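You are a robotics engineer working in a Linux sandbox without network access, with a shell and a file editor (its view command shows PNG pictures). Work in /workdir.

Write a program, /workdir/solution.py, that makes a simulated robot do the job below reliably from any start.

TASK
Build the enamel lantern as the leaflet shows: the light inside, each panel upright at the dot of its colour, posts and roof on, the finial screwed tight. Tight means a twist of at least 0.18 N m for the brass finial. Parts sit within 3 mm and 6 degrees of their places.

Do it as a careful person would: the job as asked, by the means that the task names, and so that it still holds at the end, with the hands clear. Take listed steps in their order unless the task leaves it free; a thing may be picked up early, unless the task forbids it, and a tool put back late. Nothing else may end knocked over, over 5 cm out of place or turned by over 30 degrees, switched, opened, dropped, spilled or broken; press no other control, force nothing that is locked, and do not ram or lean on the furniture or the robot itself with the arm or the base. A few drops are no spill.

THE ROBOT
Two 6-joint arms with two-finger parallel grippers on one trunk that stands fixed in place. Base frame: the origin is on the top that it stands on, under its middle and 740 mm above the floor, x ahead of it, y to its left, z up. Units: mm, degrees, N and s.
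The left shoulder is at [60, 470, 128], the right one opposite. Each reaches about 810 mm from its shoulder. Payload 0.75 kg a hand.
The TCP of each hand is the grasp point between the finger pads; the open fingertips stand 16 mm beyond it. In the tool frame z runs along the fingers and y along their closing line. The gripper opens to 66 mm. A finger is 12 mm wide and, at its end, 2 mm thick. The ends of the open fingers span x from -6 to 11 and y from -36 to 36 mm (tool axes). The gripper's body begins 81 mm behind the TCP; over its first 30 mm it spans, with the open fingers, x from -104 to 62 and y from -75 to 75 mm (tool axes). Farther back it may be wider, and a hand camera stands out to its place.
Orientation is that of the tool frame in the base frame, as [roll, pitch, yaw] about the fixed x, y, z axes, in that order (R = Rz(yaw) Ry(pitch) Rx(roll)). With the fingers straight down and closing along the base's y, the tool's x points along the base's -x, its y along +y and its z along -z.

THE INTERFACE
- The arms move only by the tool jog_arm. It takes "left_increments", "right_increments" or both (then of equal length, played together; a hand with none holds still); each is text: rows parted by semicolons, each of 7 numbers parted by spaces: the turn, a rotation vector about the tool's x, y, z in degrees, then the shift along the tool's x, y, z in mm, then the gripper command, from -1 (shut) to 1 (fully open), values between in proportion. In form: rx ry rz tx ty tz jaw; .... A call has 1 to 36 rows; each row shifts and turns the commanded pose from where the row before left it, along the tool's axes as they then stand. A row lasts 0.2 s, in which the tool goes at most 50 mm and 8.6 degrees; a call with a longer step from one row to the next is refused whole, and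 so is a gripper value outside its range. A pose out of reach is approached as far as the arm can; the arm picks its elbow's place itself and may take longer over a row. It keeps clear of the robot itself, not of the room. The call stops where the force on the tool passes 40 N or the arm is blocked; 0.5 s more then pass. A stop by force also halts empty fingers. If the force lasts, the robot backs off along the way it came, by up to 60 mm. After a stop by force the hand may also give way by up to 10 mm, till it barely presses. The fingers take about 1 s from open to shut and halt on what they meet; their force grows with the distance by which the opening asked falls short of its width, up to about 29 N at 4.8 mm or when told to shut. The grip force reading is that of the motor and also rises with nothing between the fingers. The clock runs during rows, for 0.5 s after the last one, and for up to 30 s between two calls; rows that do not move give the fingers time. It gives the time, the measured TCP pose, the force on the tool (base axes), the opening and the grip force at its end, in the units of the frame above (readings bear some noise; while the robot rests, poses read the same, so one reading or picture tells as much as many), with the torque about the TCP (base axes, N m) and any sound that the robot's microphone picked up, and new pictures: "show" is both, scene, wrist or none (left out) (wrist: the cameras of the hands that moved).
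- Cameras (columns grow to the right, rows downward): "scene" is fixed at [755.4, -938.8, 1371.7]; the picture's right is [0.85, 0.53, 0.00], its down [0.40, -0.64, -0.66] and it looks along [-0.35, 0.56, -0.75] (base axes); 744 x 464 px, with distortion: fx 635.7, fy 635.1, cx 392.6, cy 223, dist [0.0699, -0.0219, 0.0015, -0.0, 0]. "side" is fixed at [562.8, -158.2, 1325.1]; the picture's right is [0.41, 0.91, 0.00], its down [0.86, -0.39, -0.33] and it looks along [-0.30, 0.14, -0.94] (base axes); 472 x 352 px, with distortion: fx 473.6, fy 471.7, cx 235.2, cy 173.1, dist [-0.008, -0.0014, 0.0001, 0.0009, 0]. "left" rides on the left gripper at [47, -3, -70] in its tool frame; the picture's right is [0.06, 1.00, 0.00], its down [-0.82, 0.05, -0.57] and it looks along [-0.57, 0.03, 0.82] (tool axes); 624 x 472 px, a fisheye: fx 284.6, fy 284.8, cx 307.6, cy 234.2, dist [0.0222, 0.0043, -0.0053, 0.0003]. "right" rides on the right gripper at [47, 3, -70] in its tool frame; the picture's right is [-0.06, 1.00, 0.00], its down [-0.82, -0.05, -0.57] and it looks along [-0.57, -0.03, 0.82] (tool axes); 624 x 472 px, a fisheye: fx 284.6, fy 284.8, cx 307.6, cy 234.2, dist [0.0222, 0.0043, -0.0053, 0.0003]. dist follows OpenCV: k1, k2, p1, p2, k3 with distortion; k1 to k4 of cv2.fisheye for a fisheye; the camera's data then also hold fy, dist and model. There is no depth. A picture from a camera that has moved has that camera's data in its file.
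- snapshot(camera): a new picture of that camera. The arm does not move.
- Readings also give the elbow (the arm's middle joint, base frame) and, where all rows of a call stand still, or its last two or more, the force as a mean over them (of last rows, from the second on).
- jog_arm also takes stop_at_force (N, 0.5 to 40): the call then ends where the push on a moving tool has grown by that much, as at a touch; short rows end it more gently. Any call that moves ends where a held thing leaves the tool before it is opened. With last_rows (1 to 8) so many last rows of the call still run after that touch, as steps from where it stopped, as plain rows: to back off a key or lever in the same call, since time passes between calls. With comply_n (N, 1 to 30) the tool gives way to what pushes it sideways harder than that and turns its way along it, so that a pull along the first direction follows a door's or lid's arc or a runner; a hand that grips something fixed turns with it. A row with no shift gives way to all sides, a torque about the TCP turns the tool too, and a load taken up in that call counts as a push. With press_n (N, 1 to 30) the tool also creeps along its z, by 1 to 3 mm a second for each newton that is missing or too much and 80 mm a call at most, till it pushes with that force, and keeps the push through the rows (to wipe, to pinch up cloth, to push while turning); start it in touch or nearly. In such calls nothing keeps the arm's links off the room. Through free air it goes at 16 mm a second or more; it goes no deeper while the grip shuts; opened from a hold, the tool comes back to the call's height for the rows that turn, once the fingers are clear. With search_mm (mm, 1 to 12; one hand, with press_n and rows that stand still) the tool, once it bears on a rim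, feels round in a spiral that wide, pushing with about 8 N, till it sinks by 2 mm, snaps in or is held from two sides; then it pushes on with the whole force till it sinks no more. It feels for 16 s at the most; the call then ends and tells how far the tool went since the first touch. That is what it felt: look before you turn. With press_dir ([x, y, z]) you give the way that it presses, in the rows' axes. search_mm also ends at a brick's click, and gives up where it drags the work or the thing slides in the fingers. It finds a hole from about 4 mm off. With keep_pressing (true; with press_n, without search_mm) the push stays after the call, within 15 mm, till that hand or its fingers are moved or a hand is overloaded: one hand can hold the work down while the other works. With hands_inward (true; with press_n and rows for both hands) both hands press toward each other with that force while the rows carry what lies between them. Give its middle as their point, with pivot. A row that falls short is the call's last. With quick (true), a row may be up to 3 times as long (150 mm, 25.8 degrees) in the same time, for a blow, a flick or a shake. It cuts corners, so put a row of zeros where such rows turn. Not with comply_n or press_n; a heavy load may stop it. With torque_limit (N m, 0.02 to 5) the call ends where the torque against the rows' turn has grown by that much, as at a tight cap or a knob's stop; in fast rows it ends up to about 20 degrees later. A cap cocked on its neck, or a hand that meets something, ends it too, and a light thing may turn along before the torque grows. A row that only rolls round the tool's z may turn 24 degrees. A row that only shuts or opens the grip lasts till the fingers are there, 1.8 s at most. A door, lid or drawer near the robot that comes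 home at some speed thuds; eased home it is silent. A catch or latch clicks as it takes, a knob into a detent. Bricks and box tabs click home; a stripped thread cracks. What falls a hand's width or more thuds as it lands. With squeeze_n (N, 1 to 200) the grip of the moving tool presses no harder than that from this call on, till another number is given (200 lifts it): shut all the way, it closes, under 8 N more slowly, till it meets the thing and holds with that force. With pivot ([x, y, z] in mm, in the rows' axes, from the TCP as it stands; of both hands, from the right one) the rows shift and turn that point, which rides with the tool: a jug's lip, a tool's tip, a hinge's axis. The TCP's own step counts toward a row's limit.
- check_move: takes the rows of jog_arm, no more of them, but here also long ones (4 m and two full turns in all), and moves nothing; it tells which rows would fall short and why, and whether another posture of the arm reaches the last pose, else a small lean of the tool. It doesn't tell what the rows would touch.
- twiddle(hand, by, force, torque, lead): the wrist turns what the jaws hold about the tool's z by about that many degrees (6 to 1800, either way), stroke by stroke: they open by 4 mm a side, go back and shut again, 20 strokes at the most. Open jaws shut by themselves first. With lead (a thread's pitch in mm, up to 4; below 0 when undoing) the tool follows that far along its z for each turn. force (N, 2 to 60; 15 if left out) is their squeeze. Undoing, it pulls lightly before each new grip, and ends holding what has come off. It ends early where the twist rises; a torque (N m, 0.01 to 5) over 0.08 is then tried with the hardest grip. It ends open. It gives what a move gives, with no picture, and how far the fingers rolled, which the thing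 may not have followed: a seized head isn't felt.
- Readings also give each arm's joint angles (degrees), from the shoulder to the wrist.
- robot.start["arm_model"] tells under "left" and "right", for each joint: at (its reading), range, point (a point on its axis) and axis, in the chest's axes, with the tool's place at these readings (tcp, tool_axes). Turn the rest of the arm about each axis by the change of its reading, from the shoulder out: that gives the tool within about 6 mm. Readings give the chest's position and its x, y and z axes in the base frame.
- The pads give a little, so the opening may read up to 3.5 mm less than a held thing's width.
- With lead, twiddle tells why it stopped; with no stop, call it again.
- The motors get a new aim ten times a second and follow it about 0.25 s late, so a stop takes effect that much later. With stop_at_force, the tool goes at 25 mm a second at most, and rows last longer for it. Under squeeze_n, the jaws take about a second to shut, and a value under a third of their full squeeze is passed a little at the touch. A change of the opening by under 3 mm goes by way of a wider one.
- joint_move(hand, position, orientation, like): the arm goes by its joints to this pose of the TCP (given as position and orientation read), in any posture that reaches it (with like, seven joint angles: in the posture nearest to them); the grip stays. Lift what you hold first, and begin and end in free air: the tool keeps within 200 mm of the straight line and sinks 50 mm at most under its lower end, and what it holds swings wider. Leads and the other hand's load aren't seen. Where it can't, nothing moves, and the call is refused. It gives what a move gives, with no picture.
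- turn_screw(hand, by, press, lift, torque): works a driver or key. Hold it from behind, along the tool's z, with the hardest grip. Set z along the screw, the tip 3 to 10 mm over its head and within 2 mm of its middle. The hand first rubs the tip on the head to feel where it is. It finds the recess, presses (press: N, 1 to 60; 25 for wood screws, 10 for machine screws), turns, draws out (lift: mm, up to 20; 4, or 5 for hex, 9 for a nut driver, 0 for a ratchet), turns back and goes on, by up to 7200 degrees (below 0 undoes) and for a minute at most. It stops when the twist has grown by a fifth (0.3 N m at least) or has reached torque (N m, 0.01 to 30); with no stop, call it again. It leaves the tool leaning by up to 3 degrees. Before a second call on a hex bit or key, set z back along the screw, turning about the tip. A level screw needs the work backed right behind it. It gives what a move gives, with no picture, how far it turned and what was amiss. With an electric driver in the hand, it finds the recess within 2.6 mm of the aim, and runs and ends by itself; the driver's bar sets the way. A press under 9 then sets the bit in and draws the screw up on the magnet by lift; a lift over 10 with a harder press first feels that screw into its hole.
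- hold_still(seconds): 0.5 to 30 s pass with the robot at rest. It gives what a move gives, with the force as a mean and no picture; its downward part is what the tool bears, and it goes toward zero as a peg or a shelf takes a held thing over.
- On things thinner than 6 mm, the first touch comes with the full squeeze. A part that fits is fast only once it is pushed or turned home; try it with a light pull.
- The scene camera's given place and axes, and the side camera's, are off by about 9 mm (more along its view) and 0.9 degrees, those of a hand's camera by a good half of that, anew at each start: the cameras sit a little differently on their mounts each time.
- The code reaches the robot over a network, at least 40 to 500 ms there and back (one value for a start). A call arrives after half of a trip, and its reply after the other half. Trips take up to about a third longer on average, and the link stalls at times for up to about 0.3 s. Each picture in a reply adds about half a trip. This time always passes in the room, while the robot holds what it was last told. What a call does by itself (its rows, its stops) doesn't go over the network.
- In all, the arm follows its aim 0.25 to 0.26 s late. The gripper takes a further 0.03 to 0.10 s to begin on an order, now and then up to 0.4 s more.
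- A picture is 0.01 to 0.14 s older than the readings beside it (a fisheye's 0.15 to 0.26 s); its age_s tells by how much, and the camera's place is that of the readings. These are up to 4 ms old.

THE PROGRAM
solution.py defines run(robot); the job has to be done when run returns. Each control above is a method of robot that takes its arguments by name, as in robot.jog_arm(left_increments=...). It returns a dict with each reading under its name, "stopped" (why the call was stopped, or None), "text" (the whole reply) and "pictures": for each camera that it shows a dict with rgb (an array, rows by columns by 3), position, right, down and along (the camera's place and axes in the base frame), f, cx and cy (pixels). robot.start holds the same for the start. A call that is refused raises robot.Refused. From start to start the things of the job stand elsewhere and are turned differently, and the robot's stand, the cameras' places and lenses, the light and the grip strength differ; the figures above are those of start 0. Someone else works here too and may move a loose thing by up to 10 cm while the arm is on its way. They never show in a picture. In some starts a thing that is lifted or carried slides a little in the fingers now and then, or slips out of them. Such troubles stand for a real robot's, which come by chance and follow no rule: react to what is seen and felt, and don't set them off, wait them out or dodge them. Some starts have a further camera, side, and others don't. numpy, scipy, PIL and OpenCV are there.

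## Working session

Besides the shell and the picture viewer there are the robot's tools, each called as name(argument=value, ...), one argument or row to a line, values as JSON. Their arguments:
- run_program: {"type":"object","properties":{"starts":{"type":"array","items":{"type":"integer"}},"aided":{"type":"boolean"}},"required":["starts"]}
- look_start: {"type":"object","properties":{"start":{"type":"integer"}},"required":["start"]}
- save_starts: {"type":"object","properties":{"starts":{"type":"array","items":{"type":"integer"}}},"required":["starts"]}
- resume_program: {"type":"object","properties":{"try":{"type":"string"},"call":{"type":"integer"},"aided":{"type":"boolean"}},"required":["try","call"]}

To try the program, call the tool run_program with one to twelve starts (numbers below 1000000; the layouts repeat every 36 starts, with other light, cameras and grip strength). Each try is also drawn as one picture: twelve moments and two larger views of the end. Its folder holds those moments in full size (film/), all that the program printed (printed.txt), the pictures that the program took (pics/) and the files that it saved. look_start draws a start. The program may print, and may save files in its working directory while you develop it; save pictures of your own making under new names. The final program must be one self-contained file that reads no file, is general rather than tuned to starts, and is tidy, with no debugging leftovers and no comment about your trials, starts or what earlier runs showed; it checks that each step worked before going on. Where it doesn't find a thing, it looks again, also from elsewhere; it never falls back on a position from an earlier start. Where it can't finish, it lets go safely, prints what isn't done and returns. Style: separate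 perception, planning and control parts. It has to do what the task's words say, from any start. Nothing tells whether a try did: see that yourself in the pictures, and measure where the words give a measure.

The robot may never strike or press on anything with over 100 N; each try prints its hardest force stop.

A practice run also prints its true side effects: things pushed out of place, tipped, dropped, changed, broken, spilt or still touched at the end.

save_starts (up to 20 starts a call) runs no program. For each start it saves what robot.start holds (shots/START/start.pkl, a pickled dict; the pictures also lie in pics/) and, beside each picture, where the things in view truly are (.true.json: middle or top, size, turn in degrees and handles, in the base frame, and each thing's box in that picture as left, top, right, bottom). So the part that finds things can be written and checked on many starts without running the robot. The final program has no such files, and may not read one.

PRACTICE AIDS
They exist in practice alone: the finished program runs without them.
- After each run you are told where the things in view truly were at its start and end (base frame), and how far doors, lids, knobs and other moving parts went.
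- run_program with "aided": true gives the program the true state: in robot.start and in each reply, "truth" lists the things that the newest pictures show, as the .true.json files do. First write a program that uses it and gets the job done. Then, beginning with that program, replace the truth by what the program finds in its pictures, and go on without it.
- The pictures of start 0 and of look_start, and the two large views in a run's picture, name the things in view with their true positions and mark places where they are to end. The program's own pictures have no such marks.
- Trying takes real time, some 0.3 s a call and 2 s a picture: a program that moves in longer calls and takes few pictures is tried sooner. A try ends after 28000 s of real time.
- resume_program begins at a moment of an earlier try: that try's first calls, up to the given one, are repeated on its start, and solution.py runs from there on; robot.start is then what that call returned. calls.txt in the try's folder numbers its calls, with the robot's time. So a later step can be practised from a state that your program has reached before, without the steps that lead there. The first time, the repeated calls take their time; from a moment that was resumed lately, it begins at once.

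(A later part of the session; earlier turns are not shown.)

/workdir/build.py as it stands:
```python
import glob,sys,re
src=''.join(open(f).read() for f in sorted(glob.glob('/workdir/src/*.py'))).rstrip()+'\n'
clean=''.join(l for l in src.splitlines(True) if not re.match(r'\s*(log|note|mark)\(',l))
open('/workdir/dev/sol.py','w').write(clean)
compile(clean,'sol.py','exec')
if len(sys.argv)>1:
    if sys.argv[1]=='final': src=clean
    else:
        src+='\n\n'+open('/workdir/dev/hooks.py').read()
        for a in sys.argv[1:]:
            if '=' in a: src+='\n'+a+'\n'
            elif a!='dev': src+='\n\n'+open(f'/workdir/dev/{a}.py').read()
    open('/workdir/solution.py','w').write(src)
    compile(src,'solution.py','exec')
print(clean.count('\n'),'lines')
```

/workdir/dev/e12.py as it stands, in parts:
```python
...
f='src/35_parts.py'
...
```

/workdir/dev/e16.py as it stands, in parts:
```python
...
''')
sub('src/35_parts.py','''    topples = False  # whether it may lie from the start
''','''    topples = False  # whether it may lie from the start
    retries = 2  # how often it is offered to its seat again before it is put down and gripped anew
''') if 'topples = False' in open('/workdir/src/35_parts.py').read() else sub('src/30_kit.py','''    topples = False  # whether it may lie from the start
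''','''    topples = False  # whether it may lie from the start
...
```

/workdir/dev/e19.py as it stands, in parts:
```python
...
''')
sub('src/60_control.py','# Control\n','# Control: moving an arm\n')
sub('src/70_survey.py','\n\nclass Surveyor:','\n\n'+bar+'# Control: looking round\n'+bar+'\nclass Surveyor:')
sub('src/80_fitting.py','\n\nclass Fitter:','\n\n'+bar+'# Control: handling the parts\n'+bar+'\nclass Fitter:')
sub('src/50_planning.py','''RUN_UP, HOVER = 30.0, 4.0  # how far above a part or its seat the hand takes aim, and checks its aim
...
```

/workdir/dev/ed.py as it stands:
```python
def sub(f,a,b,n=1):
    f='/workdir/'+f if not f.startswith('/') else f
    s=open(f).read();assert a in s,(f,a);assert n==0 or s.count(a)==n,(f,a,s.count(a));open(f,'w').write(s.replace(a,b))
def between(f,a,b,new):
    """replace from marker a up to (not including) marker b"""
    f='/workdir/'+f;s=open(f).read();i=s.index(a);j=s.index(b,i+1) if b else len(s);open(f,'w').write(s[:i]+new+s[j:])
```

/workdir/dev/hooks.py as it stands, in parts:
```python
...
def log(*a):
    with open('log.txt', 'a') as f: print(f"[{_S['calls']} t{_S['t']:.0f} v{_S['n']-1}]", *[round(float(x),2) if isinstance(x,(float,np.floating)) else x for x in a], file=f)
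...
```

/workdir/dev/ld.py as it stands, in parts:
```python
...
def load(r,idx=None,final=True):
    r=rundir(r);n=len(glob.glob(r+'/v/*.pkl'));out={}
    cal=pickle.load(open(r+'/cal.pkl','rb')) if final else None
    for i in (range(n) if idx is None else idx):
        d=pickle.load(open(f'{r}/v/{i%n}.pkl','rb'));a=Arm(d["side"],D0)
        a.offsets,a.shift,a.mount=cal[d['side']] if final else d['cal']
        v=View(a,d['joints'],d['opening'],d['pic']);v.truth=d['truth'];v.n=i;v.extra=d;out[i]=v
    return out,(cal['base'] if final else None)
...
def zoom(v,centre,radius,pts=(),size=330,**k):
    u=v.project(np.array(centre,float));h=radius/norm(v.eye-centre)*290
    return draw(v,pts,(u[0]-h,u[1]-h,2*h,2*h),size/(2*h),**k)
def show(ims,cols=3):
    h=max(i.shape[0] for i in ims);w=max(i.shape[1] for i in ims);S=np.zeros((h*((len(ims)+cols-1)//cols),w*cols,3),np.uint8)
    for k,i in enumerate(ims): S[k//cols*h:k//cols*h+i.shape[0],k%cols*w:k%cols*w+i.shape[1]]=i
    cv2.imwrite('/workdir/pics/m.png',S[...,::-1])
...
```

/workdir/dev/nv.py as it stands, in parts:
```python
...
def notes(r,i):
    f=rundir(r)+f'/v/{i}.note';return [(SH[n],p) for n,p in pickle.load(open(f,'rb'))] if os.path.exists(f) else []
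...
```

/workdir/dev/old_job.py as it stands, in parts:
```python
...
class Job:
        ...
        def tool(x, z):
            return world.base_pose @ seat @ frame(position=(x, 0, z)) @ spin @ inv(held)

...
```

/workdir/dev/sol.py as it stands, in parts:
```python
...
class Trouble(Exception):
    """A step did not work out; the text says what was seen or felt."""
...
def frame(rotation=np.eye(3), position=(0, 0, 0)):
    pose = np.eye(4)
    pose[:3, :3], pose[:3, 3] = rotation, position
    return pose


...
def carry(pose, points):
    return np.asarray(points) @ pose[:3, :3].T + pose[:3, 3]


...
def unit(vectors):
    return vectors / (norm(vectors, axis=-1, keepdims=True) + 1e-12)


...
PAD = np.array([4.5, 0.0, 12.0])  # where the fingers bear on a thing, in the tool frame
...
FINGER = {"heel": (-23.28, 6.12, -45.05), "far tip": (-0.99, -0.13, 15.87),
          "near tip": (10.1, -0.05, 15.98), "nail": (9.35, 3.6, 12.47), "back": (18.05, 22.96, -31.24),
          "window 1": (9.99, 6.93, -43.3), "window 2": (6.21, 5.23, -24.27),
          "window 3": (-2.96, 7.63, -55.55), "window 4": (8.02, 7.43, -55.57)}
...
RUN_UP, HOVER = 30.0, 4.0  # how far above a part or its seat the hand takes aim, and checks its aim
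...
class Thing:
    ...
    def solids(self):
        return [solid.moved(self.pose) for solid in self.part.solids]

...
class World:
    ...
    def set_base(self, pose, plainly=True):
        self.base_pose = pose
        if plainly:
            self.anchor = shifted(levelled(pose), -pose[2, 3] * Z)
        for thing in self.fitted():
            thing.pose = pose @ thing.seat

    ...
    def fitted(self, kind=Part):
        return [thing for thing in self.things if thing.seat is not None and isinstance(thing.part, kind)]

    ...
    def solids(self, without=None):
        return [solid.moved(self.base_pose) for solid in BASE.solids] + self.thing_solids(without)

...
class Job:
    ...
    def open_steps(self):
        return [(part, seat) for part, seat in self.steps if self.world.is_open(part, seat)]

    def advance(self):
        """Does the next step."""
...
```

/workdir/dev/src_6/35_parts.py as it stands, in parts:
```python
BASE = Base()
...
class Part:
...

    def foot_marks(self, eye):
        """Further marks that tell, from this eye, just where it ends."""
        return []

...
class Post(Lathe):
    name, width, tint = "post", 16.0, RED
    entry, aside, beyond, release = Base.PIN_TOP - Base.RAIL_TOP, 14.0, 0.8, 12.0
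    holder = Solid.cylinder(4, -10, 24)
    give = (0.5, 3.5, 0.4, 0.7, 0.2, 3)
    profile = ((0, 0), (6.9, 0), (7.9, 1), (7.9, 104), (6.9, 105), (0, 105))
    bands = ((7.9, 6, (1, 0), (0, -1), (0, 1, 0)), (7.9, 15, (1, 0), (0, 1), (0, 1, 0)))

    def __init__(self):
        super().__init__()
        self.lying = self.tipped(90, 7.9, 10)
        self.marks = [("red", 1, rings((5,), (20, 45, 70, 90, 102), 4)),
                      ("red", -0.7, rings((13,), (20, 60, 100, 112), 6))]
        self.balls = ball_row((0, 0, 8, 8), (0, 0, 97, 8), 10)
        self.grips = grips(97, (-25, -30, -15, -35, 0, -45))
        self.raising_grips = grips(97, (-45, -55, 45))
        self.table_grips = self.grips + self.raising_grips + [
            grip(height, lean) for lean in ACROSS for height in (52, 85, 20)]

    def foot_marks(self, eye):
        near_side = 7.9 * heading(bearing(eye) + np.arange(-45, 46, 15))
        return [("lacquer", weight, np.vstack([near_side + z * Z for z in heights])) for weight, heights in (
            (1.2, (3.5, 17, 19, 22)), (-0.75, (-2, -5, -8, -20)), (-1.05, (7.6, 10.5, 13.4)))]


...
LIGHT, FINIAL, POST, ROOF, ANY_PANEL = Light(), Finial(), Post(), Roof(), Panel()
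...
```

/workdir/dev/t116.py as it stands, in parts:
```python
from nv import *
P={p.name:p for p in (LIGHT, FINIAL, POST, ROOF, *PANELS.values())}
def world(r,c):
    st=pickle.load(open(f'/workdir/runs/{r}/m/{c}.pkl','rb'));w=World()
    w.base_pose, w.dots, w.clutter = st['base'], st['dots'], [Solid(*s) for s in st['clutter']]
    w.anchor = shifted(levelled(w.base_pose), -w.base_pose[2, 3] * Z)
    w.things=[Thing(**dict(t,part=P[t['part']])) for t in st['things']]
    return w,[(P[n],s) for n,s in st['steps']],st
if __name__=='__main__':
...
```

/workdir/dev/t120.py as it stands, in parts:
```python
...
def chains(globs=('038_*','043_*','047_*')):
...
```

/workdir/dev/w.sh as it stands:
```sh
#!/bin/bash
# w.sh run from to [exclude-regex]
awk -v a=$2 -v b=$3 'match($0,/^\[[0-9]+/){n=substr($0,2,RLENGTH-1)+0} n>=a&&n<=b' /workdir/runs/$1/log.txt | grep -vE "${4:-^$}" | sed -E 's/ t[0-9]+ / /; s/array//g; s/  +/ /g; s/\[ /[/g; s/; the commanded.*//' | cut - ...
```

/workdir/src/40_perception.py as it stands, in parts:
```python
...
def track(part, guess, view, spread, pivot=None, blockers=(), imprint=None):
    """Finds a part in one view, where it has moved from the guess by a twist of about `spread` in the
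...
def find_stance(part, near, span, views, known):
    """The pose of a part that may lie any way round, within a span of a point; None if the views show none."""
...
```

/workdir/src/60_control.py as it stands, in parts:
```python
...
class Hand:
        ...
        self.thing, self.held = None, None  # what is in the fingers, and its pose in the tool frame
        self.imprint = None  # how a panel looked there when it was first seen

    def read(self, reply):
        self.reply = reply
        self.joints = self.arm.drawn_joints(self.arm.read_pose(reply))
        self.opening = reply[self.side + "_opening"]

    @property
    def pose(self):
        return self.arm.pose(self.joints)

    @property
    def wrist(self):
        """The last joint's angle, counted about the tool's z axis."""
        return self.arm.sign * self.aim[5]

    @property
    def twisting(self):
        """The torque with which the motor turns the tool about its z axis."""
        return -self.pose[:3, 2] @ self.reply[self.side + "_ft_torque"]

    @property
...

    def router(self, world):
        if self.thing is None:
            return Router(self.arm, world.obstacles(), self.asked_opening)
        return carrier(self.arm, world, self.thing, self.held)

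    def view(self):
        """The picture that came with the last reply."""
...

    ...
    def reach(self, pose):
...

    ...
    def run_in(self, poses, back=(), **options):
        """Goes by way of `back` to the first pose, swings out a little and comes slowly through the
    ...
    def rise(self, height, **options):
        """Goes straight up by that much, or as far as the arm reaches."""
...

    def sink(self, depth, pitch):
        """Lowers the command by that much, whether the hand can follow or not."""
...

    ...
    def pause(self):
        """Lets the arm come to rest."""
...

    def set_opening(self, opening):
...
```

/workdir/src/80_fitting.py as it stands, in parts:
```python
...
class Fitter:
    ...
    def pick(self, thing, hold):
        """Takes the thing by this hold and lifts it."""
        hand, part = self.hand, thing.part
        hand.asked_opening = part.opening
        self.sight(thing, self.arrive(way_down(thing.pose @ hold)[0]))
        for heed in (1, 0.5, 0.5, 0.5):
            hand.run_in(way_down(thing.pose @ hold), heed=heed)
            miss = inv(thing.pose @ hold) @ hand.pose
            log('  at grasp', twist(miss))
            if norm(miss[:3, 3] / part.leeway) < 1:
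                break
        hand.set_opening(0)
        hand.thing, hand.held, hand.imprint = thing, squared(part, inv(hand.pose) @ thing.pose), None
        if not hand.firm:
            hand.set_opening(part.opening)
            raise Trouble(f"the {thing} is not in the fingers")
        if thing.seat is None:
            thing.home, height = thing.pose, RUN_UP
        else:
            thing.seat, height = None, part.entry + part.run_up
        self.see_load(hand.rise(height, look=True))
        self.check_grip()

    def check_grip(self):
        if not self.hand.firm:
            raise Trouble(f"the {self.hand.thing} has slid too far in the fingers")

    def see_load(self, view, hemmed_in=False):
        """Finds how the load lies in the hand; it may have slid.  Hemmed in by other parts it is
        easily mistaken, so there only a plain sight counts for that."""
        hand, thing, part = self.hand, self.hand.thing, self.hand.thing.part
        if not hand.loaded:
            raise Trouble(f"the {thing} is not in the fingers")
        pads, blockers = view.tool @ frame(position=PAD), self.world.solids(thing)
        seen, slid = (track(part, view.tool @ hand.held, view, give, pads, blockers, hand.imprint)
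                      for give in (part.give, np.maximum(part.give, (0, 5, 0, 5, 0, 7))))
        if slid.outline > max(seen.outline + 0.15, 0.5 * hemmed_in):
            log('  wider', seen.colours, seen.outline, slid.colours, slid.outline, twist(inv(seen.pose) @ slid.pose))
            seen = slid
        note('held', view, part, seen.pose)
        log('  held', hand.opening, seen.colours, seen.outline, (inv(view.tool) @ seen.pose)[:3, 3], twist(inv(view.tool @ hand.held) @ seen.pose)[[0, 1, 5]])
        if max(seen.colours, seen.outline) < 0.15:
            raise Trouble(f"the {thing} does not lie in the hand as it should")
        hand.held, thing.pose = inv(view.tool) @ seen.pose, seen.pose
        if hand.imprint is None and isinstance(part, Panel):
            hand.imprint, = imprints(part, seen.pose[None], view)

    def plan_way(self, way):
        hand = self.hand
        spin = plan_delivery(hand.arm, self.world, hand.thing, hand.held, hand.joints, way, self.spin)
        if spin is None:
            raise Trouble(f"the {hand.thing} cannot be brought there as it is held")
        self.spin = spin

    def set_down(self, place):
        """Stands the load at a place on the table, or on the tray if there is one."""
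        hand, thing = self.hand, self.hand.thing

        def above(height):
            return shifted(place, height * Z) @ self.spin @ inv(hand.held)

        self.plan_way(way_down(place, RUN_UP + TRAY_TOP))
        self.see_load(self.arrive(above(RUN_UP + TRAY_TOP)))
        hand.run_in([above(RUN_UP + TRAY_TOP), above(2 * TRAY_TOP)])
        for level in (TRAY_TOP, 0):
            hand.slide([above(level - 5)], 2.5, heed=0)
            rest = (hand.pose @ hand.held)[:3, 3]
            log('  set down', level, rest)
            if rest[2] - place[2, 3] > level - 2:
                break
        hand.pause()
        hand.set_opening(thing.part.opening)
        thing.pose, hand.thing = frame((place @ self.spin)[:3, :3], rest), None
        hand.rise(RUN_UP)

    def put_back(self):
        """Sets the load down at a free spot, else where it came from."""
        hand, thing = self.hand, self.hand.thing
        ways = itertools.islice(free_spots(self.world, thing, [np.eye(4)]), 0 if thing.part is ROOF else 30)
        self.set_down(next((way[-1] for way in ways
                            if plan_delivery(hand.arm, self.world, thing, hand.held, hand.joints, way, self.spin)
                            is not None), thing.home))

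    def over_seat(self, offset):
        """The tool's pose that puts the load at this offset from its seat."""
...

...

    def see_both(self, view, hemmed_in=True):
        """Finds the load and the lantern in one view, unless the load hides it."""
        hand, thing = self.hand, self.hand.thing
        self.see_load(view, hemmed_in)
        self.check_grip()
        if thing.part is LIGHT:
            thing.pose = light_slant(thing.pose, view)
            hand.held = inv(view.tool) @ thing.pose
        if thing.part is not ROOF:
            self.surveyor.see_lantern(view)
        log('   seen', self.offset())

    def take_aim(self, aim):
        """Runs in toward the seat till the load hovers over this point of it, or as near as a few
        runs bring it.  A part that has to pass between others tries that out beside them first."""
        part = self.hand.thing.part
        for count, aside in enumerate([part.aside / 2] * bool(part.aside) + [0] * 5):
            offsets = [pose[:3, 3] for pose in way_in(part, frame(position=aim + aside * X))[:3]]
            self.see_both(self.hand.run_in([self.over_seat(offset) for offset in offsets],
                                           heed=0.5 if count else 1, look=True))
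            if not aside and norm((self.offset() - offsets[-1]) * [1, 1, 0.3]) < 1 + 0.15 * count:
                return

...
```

```bash
cd /workdir/dev && cat > e20.py <<'EOF'
from ed import *
sub('src/60_control.py','''    def router(self, world):''','''    @property
    def purchase(self):
        """How far down from the thing's top the fingertips reach."""
        return self.thing.part.height - carry(inv(self.held), [FINGER["far tip"], FINGER["near tip"]])[:, 2].min()

    def router(self, world):''')
sub('src/80_fitting.py','''        self.see_load(hand.rise(height, look=True))
        self.check_grip()
''','''        self.see_load(hand.rise(height, look=True))
        if isinstance(part, Panel) and hand.purchase < 5:  # so its foot has hardly left its place
            hand.sink(thing.pose[2, 3] - thing.home[2, 3] + 3, 2.5)
            log('  sunk back', (hand.pose @ hand.held)[:3, 3] - thing.home[:3, 3])
            self.let_go(thing.home)
            raise Trouble(f"the {thing} has slid to the fingertips")
        self.check_grip()
''')
sub('src/80_fitting.py','''        hand.pause()
        hand.set_opening(thing.part.opening)
        thing.pose, hand.thing = frame((place @ self.spin)[:3, :3], rest), None
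        hand.rise(RUN_UP)
''','''        self.let_go(frame((place @ self.spin)[:3, :3], rest))

    def let_go(self, pose):
        """Leaves the load, which rests at this pose."""
        hand = self.hand
        hand.pause()
        hand.set_opening(hand.thing.part.opening)
        hand.thing.pose, hand.thing = pose, None
        hand.rise(RUN_UP)
''')
sub('src/80_fitting.py','''        hand, thing = self.hand, self.hand.thing

        def above''','''        hand = self.hand

        def above''')
between('src/80_fitting.py','    def see_load(','        if not hand.loaded:','''    def see_load(self, view, hemmed_in=False, at_rest=False):
        """Finds how the load lies in the hand; it may have slid.  Hemmed in by other parts it is
        easily mistaken, so there only a plain sight counts for that.  It is at rest if it has
        been neither carried nor pushed since it was last seen."""
        hand, thing, part = self.hand, self.hand.thing, self.hand.thing.part
''')
sub('src/80_fitting.py','''        seen, slid = (track(part, view.tool @ hand.held, view, give, pads, blockers, hand.imprint)
                      for give in (part.give, np.maximum(part.give, (0, 5, 0, 5, 0, 7))))
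''','''        gives = part.creep if at_rest else part.give, np.maximum(part.give, (0, 5, 0, 5, 0, 7))
        seen, slid = (track(part, view.tool @ hand.held, view, give, pads, blockers, hand.imprint) for give in gives)
''')
sub('src/80_fitting.py','def see_both(self, view, hemmed_in=True):','def see_both(self, view, hemmed_in=True, at_rest=False):')
sub('src/80_fitting.py','self.see_load(view, hemmed_in)','self.see_load(view, hemmed_in, at_rest)')
sub('src/80_fitting.py','''            self.see_both(self.hand.run_in([self.over_seat(offset) for offset in offsets],
                                           heed=0.5 if count else 1, look=True))
''','''            view = self.hand.run_in([self.over_seat(offset) for offset in offsets], heed=0.5 if count else 1, look=True)
            self.see_both(view, at_rest=count > 0)
''')
sub('src/30_kit.py','''    def foot_marks(self, eye):
        """Further''','''    @property
    def creep(self):
        """Its give while nothing acts on it."""
        return self.give

    def foot_marks(self, eye):
        """Further''')
sub('src/35_parts.py','''    give = (0.5, 3.5, 0.4, 0.7, 0.2, 3)
''','''    give, creep = (0.5, 3.5, 0.4, 0.7, 0.2, 3), (0.25, 0.4, 0.2, 0.3, 0.1, 0.5)
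''')
EOF
python3 e20.py; cd ..; python3 build.py; cd dev; cat > t121.py <<'EOF'
from t116 import *
from t120 import chains
from multiprocessing import Pool
import re,sys
cv2.setNumThreads(1)
def pose_of(v,p):
    foot=carry(v.tool,p);top=carry(v.tool,PAD);z=unit(top-foot);x=unit(np.cross(v.tool[:3,1],z));return frame(np.c_[x,np.cross(z,x),z],foot)
def one(a):
    r,c=a;H=[e for e in c];idx=[e[1] for e in H if e[0]=='h'];V=load(r,idx,final=False)[0]
    marks=sorted(int(f.split('/')[-1][:-4]) for f in glob.glob(r+'/m/*.pkl'))
    call=int([l for l in open(r+'/log.txt') if f' v{idx[0]}] ' in l][0][1:].split()[0])
    w=world(r.split('/')[-1],max(m for m in marks if m<=call))[0];w.things=w.fitted()
    out=[];held=None;k=0;s=''
    for e in H:
        if e[0]=='T':
            s+=f' T{e[2][2]:.0f}';k=2
            if e[2][2]<19.5: break
            continue
        v=V[e[1]];N=notes(r,e[1])
        if N and N[0][0] is BASE: w.set_base(N[0][1])
        if k<=2: held=inv(v.tool)@pose_of(v,e[2])
        else:
            pads=v.tool@frame(position=PAD);b=w.solids()
            seen,slid=(track(POST,v.tool@held,v,g,pads,b) for g in (POST.creep,np.maximum(POST.give,(0,5,0,5,0,7))))
            if slid.outline>max(seen.outline+.15,.5): seen=slid;s+='W'
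            held=inv(v.tool)@seen.pose
        p=held[:3,3]-PAD;s+=f' {np.degrees(np.arctan2(p[0],p[2])):.1f}/{p[1]:.1f}';k+=1
    return r[14:],idx[0],s
if __name__=='__main__':
    C=[c for c in chains(('043_*','047_*')) if sum(e[0]=='h' for e in c[1])>=8]
    with Pool(2) as Pl:
        for o in Pl.map(one,C): print(o[0],o[1],o[2][:230])
EOF
python3 t121.py
```

```text
2631 linesTraceback (most recent call last):
  File "/workdir/dev/e20.py", line 55, in <module>
    sub('src/30_kit.py','''    def foot_marks(self, eye):
    ~~~^^^^^^^^^^^^^^^^^^^^^^^^^^^^^^^^^^^^^^^^^^^^^^^^^^
            """Further''','''    @property
            ^^^^^^^^^^^^^^^^^^^^^^^^^^^^^^
    ...<4 lines>...
        def foot_marks(self, eye):
        ^^^^^^^^^^^^^^^^^^^^^^^^^^
            """Further''')
            ^^^^^^^^^^^^^^
  File "/workdir/dev/ed.py", line 3, in sub
    s=open(f).read();assert a in s,(f,a);assert n==0 or s.count(a)==n,(f,a,s.count(a));open(f,'w').write(s.replace(a,b))
                            ^^^^^^
AssertionError: ('/workdir/src/30_kit.py', '    def foot_marks(self, eye):\n        """Further')
multiprocessing.pool.RemoteTraceback: 
"""
Traceback (most recent call last):
  File "/workdir/dev/t121.py", line 24, in one
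    seen,slid=(track(POST,v.tool@held,v,g,pads,b) for g in (POST.creep,np.maximum(POST.give,(0,5,0,5,0,7))))
                                                            ^^^^^^^^^^
AttributeError: 'Post' object has no attribute 'creep'
"""

The above exception was the direct cause of the following exception:

Traceback (most recent call last):
  File "/workdir/dev/t121.py", line 32, in <module>
    for o in Pl.map(one,C): print(o[0],o[1],o[2][:230])
             ~~~~~~^^^^^^^
AttributeError: 'Post' object has no attribute 'creep'
```

```bash
cd /workdir/dev && python3 - <<'EOF'
from ed import *
sub('src/35_parts.py','''    def foot_marks(self, eye):
        """Further''','''    @property
    def creep(self):
        """Its give while nothing acts on it."""
        return self.give

    def foot_marks(self, eye):
        """Further''')
sub('src/35_parts.py','''    give = (0.5, 3.5, 0.4, 0.7, 0.2, 3)
''','''    give, creep = (0.5, 3.5, 0.4, 0.7, 0.2, 3), (0.25, 0.4, 0.2, 0.3, 0.1, 0.5)
''')
EOF
cd ..; python3 build.py; cd dev; time python3 t121.py
```

```text
2636 lines
043_start156 105  24.7/0.0 24.8/-0.1 24.9/-0.2 24.8/-0.1 24.5/0.1 23.9/-0.3 T20 24.9/0.1 23.9/0.1 T13
043_start158 97  31.4/0.3 31.4/0.3 31.5/0.3 31.4/0.3 31.5/0.1 30.9/0.5 30.8/0.4 T20 30.9/0.3 29.7/0.4 T17
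043_start161 105  15.8/-0.6 16.0/-0.1 15.9/-0.1 15.9/0.1 15.8/-0.0 15.8/-0.1 15.8/-0.1 15.8/-0.1 T23 14.7/-0.8 14.6/-0.7 14.6/-0.8 T24 16.6/-0.9 18.6/-0.9 18.6/-0.8 T24 15.8/-1.2 15.7/-1.2 15.6/-1.2 15.5/-1.4 15.5/-1.4 18.3/-1.4 T24 16.4/-1.4 16.3
043_start162 126  29.8/0.6 29.9/0.3 29.7/0.4 29.9/0.1 30.0/0.1 30.2/0.0 29.8/-0.0 29.9/-0.0 T17
043_start164 89  36.0/-0.3 36.2/-0.3 36.4/-0.7 36.0/-0.5 35.9/-0.3 35.9/-0.3 35.9/-0.3 T18
043_start164 107  26.2/-0.4 26.2/-0.3 26.2/-0.3 26.1/-0.3 26.0/-0.3 26.1/-0.2 26.1/-0.3 T16
043_start165 120  26.0/-0.3 26.1/-0.3 26.2/0.0 26.3/0.0 26.3/0.1 26.2/0.2 26.3/0.3 T16
043_start166 86  25.0/0.3 25.2/0.3 25.1/0.2 25.5/-0.3 25.6/-0.5 25.6/-0.6 25.6/-0.5 25.3/-0.9 T24 27.8/0.1 27.4/-0.7 28.1/-0.8 28.7/-0.8 28.8/-0.8 28.8/-0.8 T24 29.9/-0.2 29.8/-0.9 29.7/-1.8 29.4/-2.0 T24 31.9/-0.5 32.0/-0.7 T18
043_start166 124  25.7/-0.5 25.9/-0.6 25.7/-0.4 25.9/-0.6 25.8/-0.5 25.7/-0.4 25.8/-0.4 T16
043_start167 90  25.6/-0.1 25.8/-0.1 25.9/0.0 25.9/0.1 25.7/0.2 25.6/0.1 25.5/0.1 25.7/0.2 T20 24.6/1.3 25.0/1.2 24.7/1.1 T18
043_start167 112  24.8/-0.3 25.0/0.0 25.0/0.0 25.1/0.4 25.1/0.4 T24 24.5/0.5 24.4/0.7 T24 25.3/0.2 25.2/0.4 27.7/0.3 T25 26.8/0.3 26.9/0.7 26.9/0.6 26.9/0.5 26.8/0.4 26.8/0.2 T24 27.3/-0.3 27.2/-0.0 T25 28.5/0.2 28.4/0.4 T24 30.3/0.4 30.3/0.7 30.1
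047_start171 97  25.3/0.4 25.4/0.4 25.4/0.4 24.5/1.3 24.5/0.4 24.7/0.4 25.1/0.5 T15
047_start171 115  15.5/-0.3 15.3/0.8 15.2/0.6 15.0/0.6 14.8/0.5 14.7/0.4 14.5/0.3 T15
047_start173 92  25.1/-0.1 25.2/-0.1 25.2/0.2 24.8/0.5 25.1/0.4 24.8/0.5 24.8/0.7 24.3/0.2 T15
047_start173 103  24.9/0.4 25.1/0.3 25.1/0.3 25.4/0.1 25.6/-0.1 25.6/-0.3 25.3/0.2 25.0/-0.2 T23 24.4/0.5 24.5/0.4 24.6/0.4 24.6/0.3 24.6/0.3 24.6/0.3 T18
047_start173 134  25.2/-1.1 25.1/-0.9 25.0/-1.0 25.0/-0.4 25.1/-0.3 25.2/0.1 25.2/0.2 25.2/0.3 T16
047_start174 97  25.6/0.9 25.8/0.9 25.8/0.7 25.8/0.7 25.7/0.4 25.7/0.3 25.7/0.2 25.7/0.2 T16
047_start174 140  30.6/0.3 30.7/0.0 30.6/0.0 30.7/0.0 30.6/0.1 30.7/0.1 30.7/0.1 T16
047_start175 90  32.0/0.3 32.2/0.3 32.2/-0.1 32.8/0.1 33.1/0.0 33.2/-0.0 33.2/-0.3 33.7/-0.2 T24 34.1/-0.1 33.6/-0.7 T19
047_start176 129  25.3/-0.9 25.4/-0.7 25.3/-0.6 25.6/-0.9 25.5/-0.5 25.5/-0.4 25.5/-0.6 T16
047_start177 105  25.3/-0.5 25.3/-0.3 25.3/-0.2 25.2/-0.3 25.6/-0.1 25.1/-0.3 25.2/-0.4 24.8/0.5 T18
047_start178 100  24.7/0.8 24.8/0.6 24.8/0.5 25.0/0.3 25.0/0.2 25.0/0.2 24.9/0.2 T17
047_start179 127  30.9/0.1 30.9/-0.1 30.9/0.1 30.9/-0.1 30.8/0.1 30.8/0.1 30.8/0.1 T17
real	0m26.469s
user	0m40.641s
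sys	0m1.562s
```

```bash
cd /workdir && ls runs/038_start149/m | sort -n | head -5 | tr '\n' ' '; ls runs/043_start161/m | sort -n | head -9 | tr '\n' ' '; cat > dev/x10.py <<'EOF'
def resumed(job):
    n = len(job.open_steps())
    for _ in range(5):
        try:
            job.advance(); job.mishaps = 0
        except Trouble as e:
            log('MISHAP', e); job.mishaps += 1
        if len(job.open_steps()) < n: break
EOF
grep MARK runs/038_start149/log.txt | head -4; m=$(ls runs/038_start149/m | sort -n | sed 's/.pkl//' | awk '$1<61' | tail -1); echo $m; python3 build.py dev x10 "RESUME='038_start149:$m'"
```

```text
26.pkl 44.pkl 59.pkl 65.pkl 100.pkl 26.pkl 44.pkl 56.pkl 69.pkl 80.pkl 94.pkl 106.pkl 118.pkl 155.pkl [26 t102 v25] MARK
[44 t190 v35] MARK
[59 t262 v45] MARK
[65 t288 v47] MARK
59
2636 lines
```

resume_program(
  try="038_start149",
  call=59,
)

```text
start 149: the program ran to its end; ended at 382 s after 31 calls; force stops 0; side effects: none; picture: runs/048_start149/film.png
truly, at the start (base frame, mm): lantern base middle [174.0, -13.0, 94.0], turned 87.0 degrees; blue crane panel middle [203.0, -279.0, 67.0], turned 90.0 degrees; teal pine panel middle [128.0, -189.0, 67.0], turned 90.0 degrees; yellow blossom panel middle [53.0, -280.0, 67.0], turned 90.0 degrees; blue crane panel middle [53.0, -190.0, 67.0], turned 90.0 degrees; teal pine panel middle [203.0, -189.0, 67.0], turned 90.0 degrees; yellow blossom panel middle [128.0, -279.0, 67.0], turned 90.0 degrees; red lantern post middle [95.0, 195.0, 63.0], turned 90.0 degrees; red lantern post middle [95.0, 255.0, 63.0], turned 90.0 degrees; red lantern post middle [95.0, 315.0, 63.0], turned 90.0 degrees; red lantern post middle [40.0, 195.0, 63.0], turned 90.0 degrees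; red lantern post middle [40.0, 255.0, 63.0], turned 90.0 degrees; red lantern post middle [40.0, 315.0, 63.0], turned 90.0 degrees; cream ring light middle [304.0, -334.0, 25.0], turned -173.0 degrees; green lantern roof middle [204.0, 224.0, 34.0], turned 87.0 degrees; brass finial middle [339.0, -132.0, 13.0], turned 116.0 degrees
truly, at the end (base frame, mm): lantern base middle [174.0, -13.0, 94.0], turned 87.0 degrees; blue crane panel middle [273.0, -278.0, 13.0], turned 90.0 degrees; teal pine panel middle [128.0, -189.0, 67.0], turned 90.0 degrees; yellow blossom panel middle [53.0, -280.0, 67.0], turned 90.0 degrees; blue crane panel middle [148.0, 37.0, 75.0], turned -153.0 degrees; teal pine panel middle [203.0, -188.0, 67.0], turned 90.0 degrees; yellow blossom panel middle [209.0, 40.0, 75.0], turned 147.0 degrees; red lantern post middle [95.0, 195.0, 63.0], turned 90.0 degrees; red lantern post middle [95.0, 255.0, 63.0], turned 90.0 degrees; red lantern post middle [95.0, 315.0, 63.0], turned 90.0 degrees; red lantern post middle [40.0, 195.0, 63.0], turned 90.0 degrees; red lantern post middle [40.0, 255.0, 63.0], turned 90.0 degrees; red lantern post middle [40.0, 315.0, 63.0], turned 90.0 degrees; cream ring light middle [174.0, -13.0, 37.0], turned 74.0 degrees; green lantern roof middle [204.0, 224.0, 34.0], turned 87.0 degrees; brass finial middle [339.0, -132.0, 13.0], turned 116.0 degrees
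```

```bash
cd /workdir && bash dev/w.sh 048_start149 0 999 '  base' 150
```

```text
[59 v1] MARK
[61 v2] pick blue panel 0.71 0.8 [0.04 -0.49 0.47 1.64 0.09 -0.37]
[62 v2] at grasp [-0.09 0.01 0.05 -0.22 -0.44 -0.25]
[64 v3] held 45.1 0.76 0.75 [3.66 -1.64 128.96] [-0.69 0.28 -16.01]
[65 v3] sunk back [14.51 2.41 8.95]
[68 v3] MISHAP the blue panel has slid to the fingertips
[68 v3] MARK
[70 v5] find lantern [-0.08 -0.47 -0.07 1.22 0.66 1.51]
[72 v6] pick blue panel 0.09 0.07 [0.22 1.62 -1.65 0.27 -3.87 -0.02]
[72 v6] MISHAP the blue panel is not where it was
[72 v6] MARK
[75 v8] find lantern [-0.11 -0.04 0.03 0.02 -0.2 -0.02]
[78 v11] inspect blue panel True [250.79 -275.17 16.95] [-1. -0.02 0.02]
[80 v12] pick blue panel 0.71 0.75 [-0.61 -0.4 -0.43 1.16 -2. -1.54]
[81 v12] at grasp [0.14 0.14 0.17 0.83 1.09 0.18]
[83 v13] held 45.0 0.75 0.75 [3.4 0.42 113.74] [0.37 0.48 -0.5 ]
[83 v13] insert blue panel right [81.65 34.68 57.52 -3.4 87.32 -37.41] 0.45
[84 v14] held 45.0 0.72 0.75 [3.55 0.39 113.72] [0. -0. 0.02]
[84 v14] seen [-1.57 -6.92 34.85]
[85 v15] held 45.0 0.69 0.7 [3.42 0.16 117.38] [-0.09 -0.45 -3.66]
[85 v15] seen [3.09 3.93 12.61]
[86 v16] held 45.0 0.71 0.77 [3.62 0.03 117.92] [-0.11 0.25 -0.54]
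[86 v16] seen [-0.9 0.02 14.77]
[87 v16] tried [0.26 -0.15 4.07] [2.7, 12.1, 1.3]
[88 v17] held 45.0 0.68 0.73 [3.4 -0.08 118.1 ] [-0.09 -0.05 -0.17]
[88 v17] seen [0.13 0.85 1.57]
[88 v17] home [0.13 0.85 1.57] [-1.7, -10.2, -2.8] 0.04
[90 v18] RELEASED 0.65 0.74 [0.09 -0.68 0.18 0.94 0.79 -0.31]
[90 v18] END real 223 cpu 12
```

```bash
cd /workdir/dev && python3 - <<'EOF'
from ed import *
between('src/60_control.py','''    @property
    def purchase''','    def router(self','')
between('src/80_fitting.py','        if isinstance(part, Panel) and hand.purchase','        self.check_grip()\n\n    def check_grip','')
between('src/80_fitting.py','        self.let_go(frame(','    def put_back','''        hand.pause()
        hand.set_opening(thing.part.opening)
        thing.pose, hand.thing = frame((place @ self.spin)[:3, :3], rest), None
        hand.rise(RUN_UP)

''')
sub('src/80_fitting.py','''        hand = self.hand

        def above''','''        hand, thing = self.hand, self.hand.thing

        def above''')
EOF
cd ..; python3 build.py; diff -r dev/src_6 src | head -70; cd dev; cat > t122.py <<'EOF'
from t116 import *
w,steps,st=world('048_start149',72);th=[t for t in w.things if t.lost][0]
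V=list(load('048_start149',[9,10,11],final=False)[0].values())
t=time.time();p=find_stance(th.part,th.middle,45,V,w.solids(th));print(carry(p,th.part.middle),p[:3,:3],time.time()-t)
show([zoom(v,carry(p,th.part.middle),110,[(E(th.part,p,v),(255,0,255))],size=520,r=14) for v in V],3)
EOF
python3 t122.py
```

```text
2622 lines
diff -r dev/src_6/35_parts.py src/35_parts.py
55a56,60
>     @property
>     def creep(self):
>         """Its give while nothing acts on it."""
>         return self.give
> 
165c170
<     give = (0.5, 3.5, 0.4, 0.7, 0.2, 3)
---
>     give, creep = (0.5, 3.5, 0.4, 0.7, 0.2, 3), (0.25, 0.4, 0.2, 0.3, 0.1, 0.5)
diff -r dev/src_6/80_fitting.py src/80_fitting.py
65c65
<     def see_load(self, view, hemmed_in=False):
---
>     def see_load(self, view, hemmed_in=False, at_rest=False):
67c67,68
<         easily mistaken, so there only a plain sight counts for that."""
---
>         easily mistaken, so there only a plain sight counts for that.  It is at rest if it has
>         been neither carried nor pushed since it was last seen."""
72,73c73,74
<         seen, slid = (track(part, view.tool @ hand.held, view, give, pads, blockers, hand.imprint)
<                       for give in (part.give, np.maximum(part.give, (0, 5, 0, 5, 0, 7))))
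---
>         gives = part.creep if at_rest else part.give, np.maximum(part.give, (0, 5, 0, 5, 0, 7))
>         seen, slid = (track(part, view.tool @ hand.held, view, give, pads, blockers, hand.imprint) for give in gives)
132c133
<     def see_both(self, view, hemmed_in=True):
---
>     def see_both(self, view, hemmed_in=True, at_rest=False):
135c136
<         self.see_load(view, hemmed_in)
---
>         self.see_load(view, hemmed_in, at_rest)
150,151c151,152
<             self.see_both(self.hand.run_in([self.over_seat(offset) for offset in offsets],
<                                            heed=0.5 if count else 1, look=True))
---
>             view = self.hand.run_in([self.over_seat(offset) for offset in offsets], heed=0.5 if count else 1, look=True)
>             self.see_both(view, at_rest=count > 0)
[ 250.79 -275.17   16.95] [[-0.02  0.02 -1.  ]
 [-0.15 -0.99 -0.02]
 [-0.99  0.14  0.02]] 0.9923801422119141
```

View /workdir/pics/m.png

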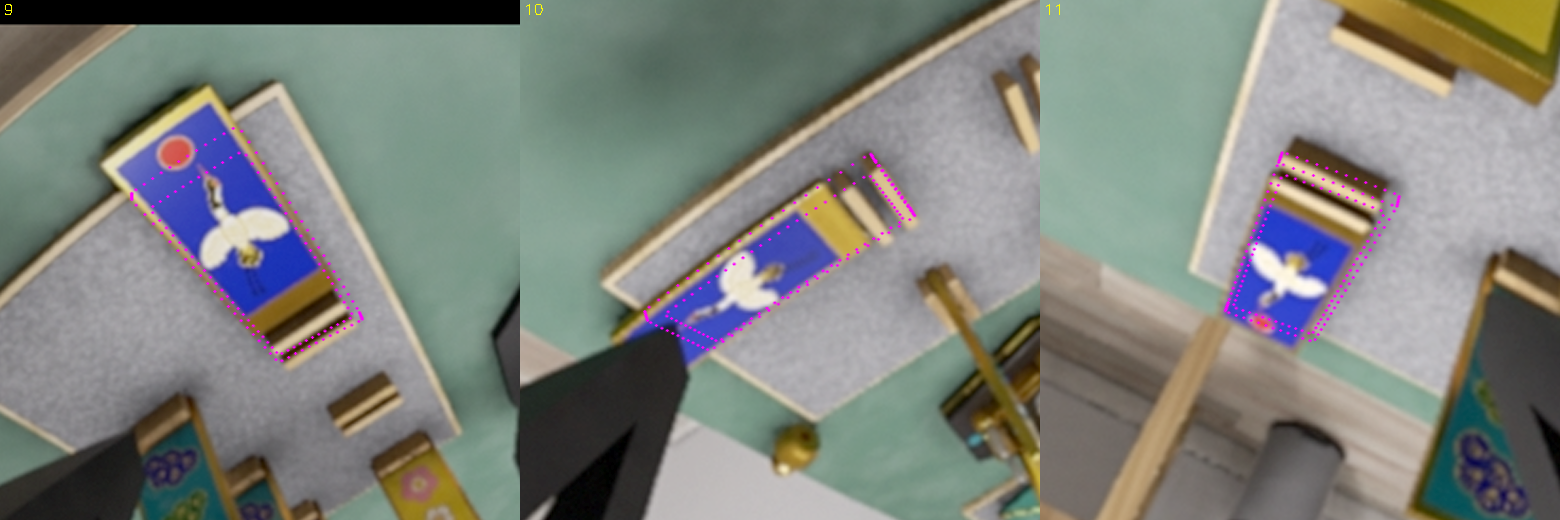

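```bash
cd /workdir && ls && wc -l src/*.py && cat build.py && ls runs | tail -5
```

```text
build.py
dev
pics
runs
shots
solution.py
src
start0
summ.py
summ2.py
   158 src/10_geometry.py
   124 src/20_robot.py
   131 src/30_kit.py
   315 src/35_parts.py
   580 src/40_perception.py
   415 src/50_planning.py
   178 src/60_control.py
   249 src/70_survey.py
   319 src/80_fitting.py
   185 src/90_job.py
  2654 total
import glob,sys,re
src=''.join(open(f).read() for f in sorted(glob.glob('/workdir/src/*.py'))).rstrip()+'\n'
clean=''.join(l for l in src.splitlines(True) if not re.match(r'\s*(log|note|mark)\(',l))
open('/workdir/dev/sol.py','w').write(clean)
compile(clean,'sol.py','exec')
if len(sys.argv)>1:
    if sys.argv[1]=='final': src=clean
    else:
        src+='\n\n'+open('/workdir/dev/hooks.py').read()
        for a in sys.argv[1:]:
            if '=' in a: src+='\n'+a+'\n'
            elif a!='dev': src+='\n\n'+open(f'/workdir/dev/{a}.py').read()
    open('/workdir/solution.py','w').write(src)
    compile(src,'solution.py','exec')
print(clean.count('\n'),'lines')
047_start176
047_start177
047_start178
047_start179
048_start149
```

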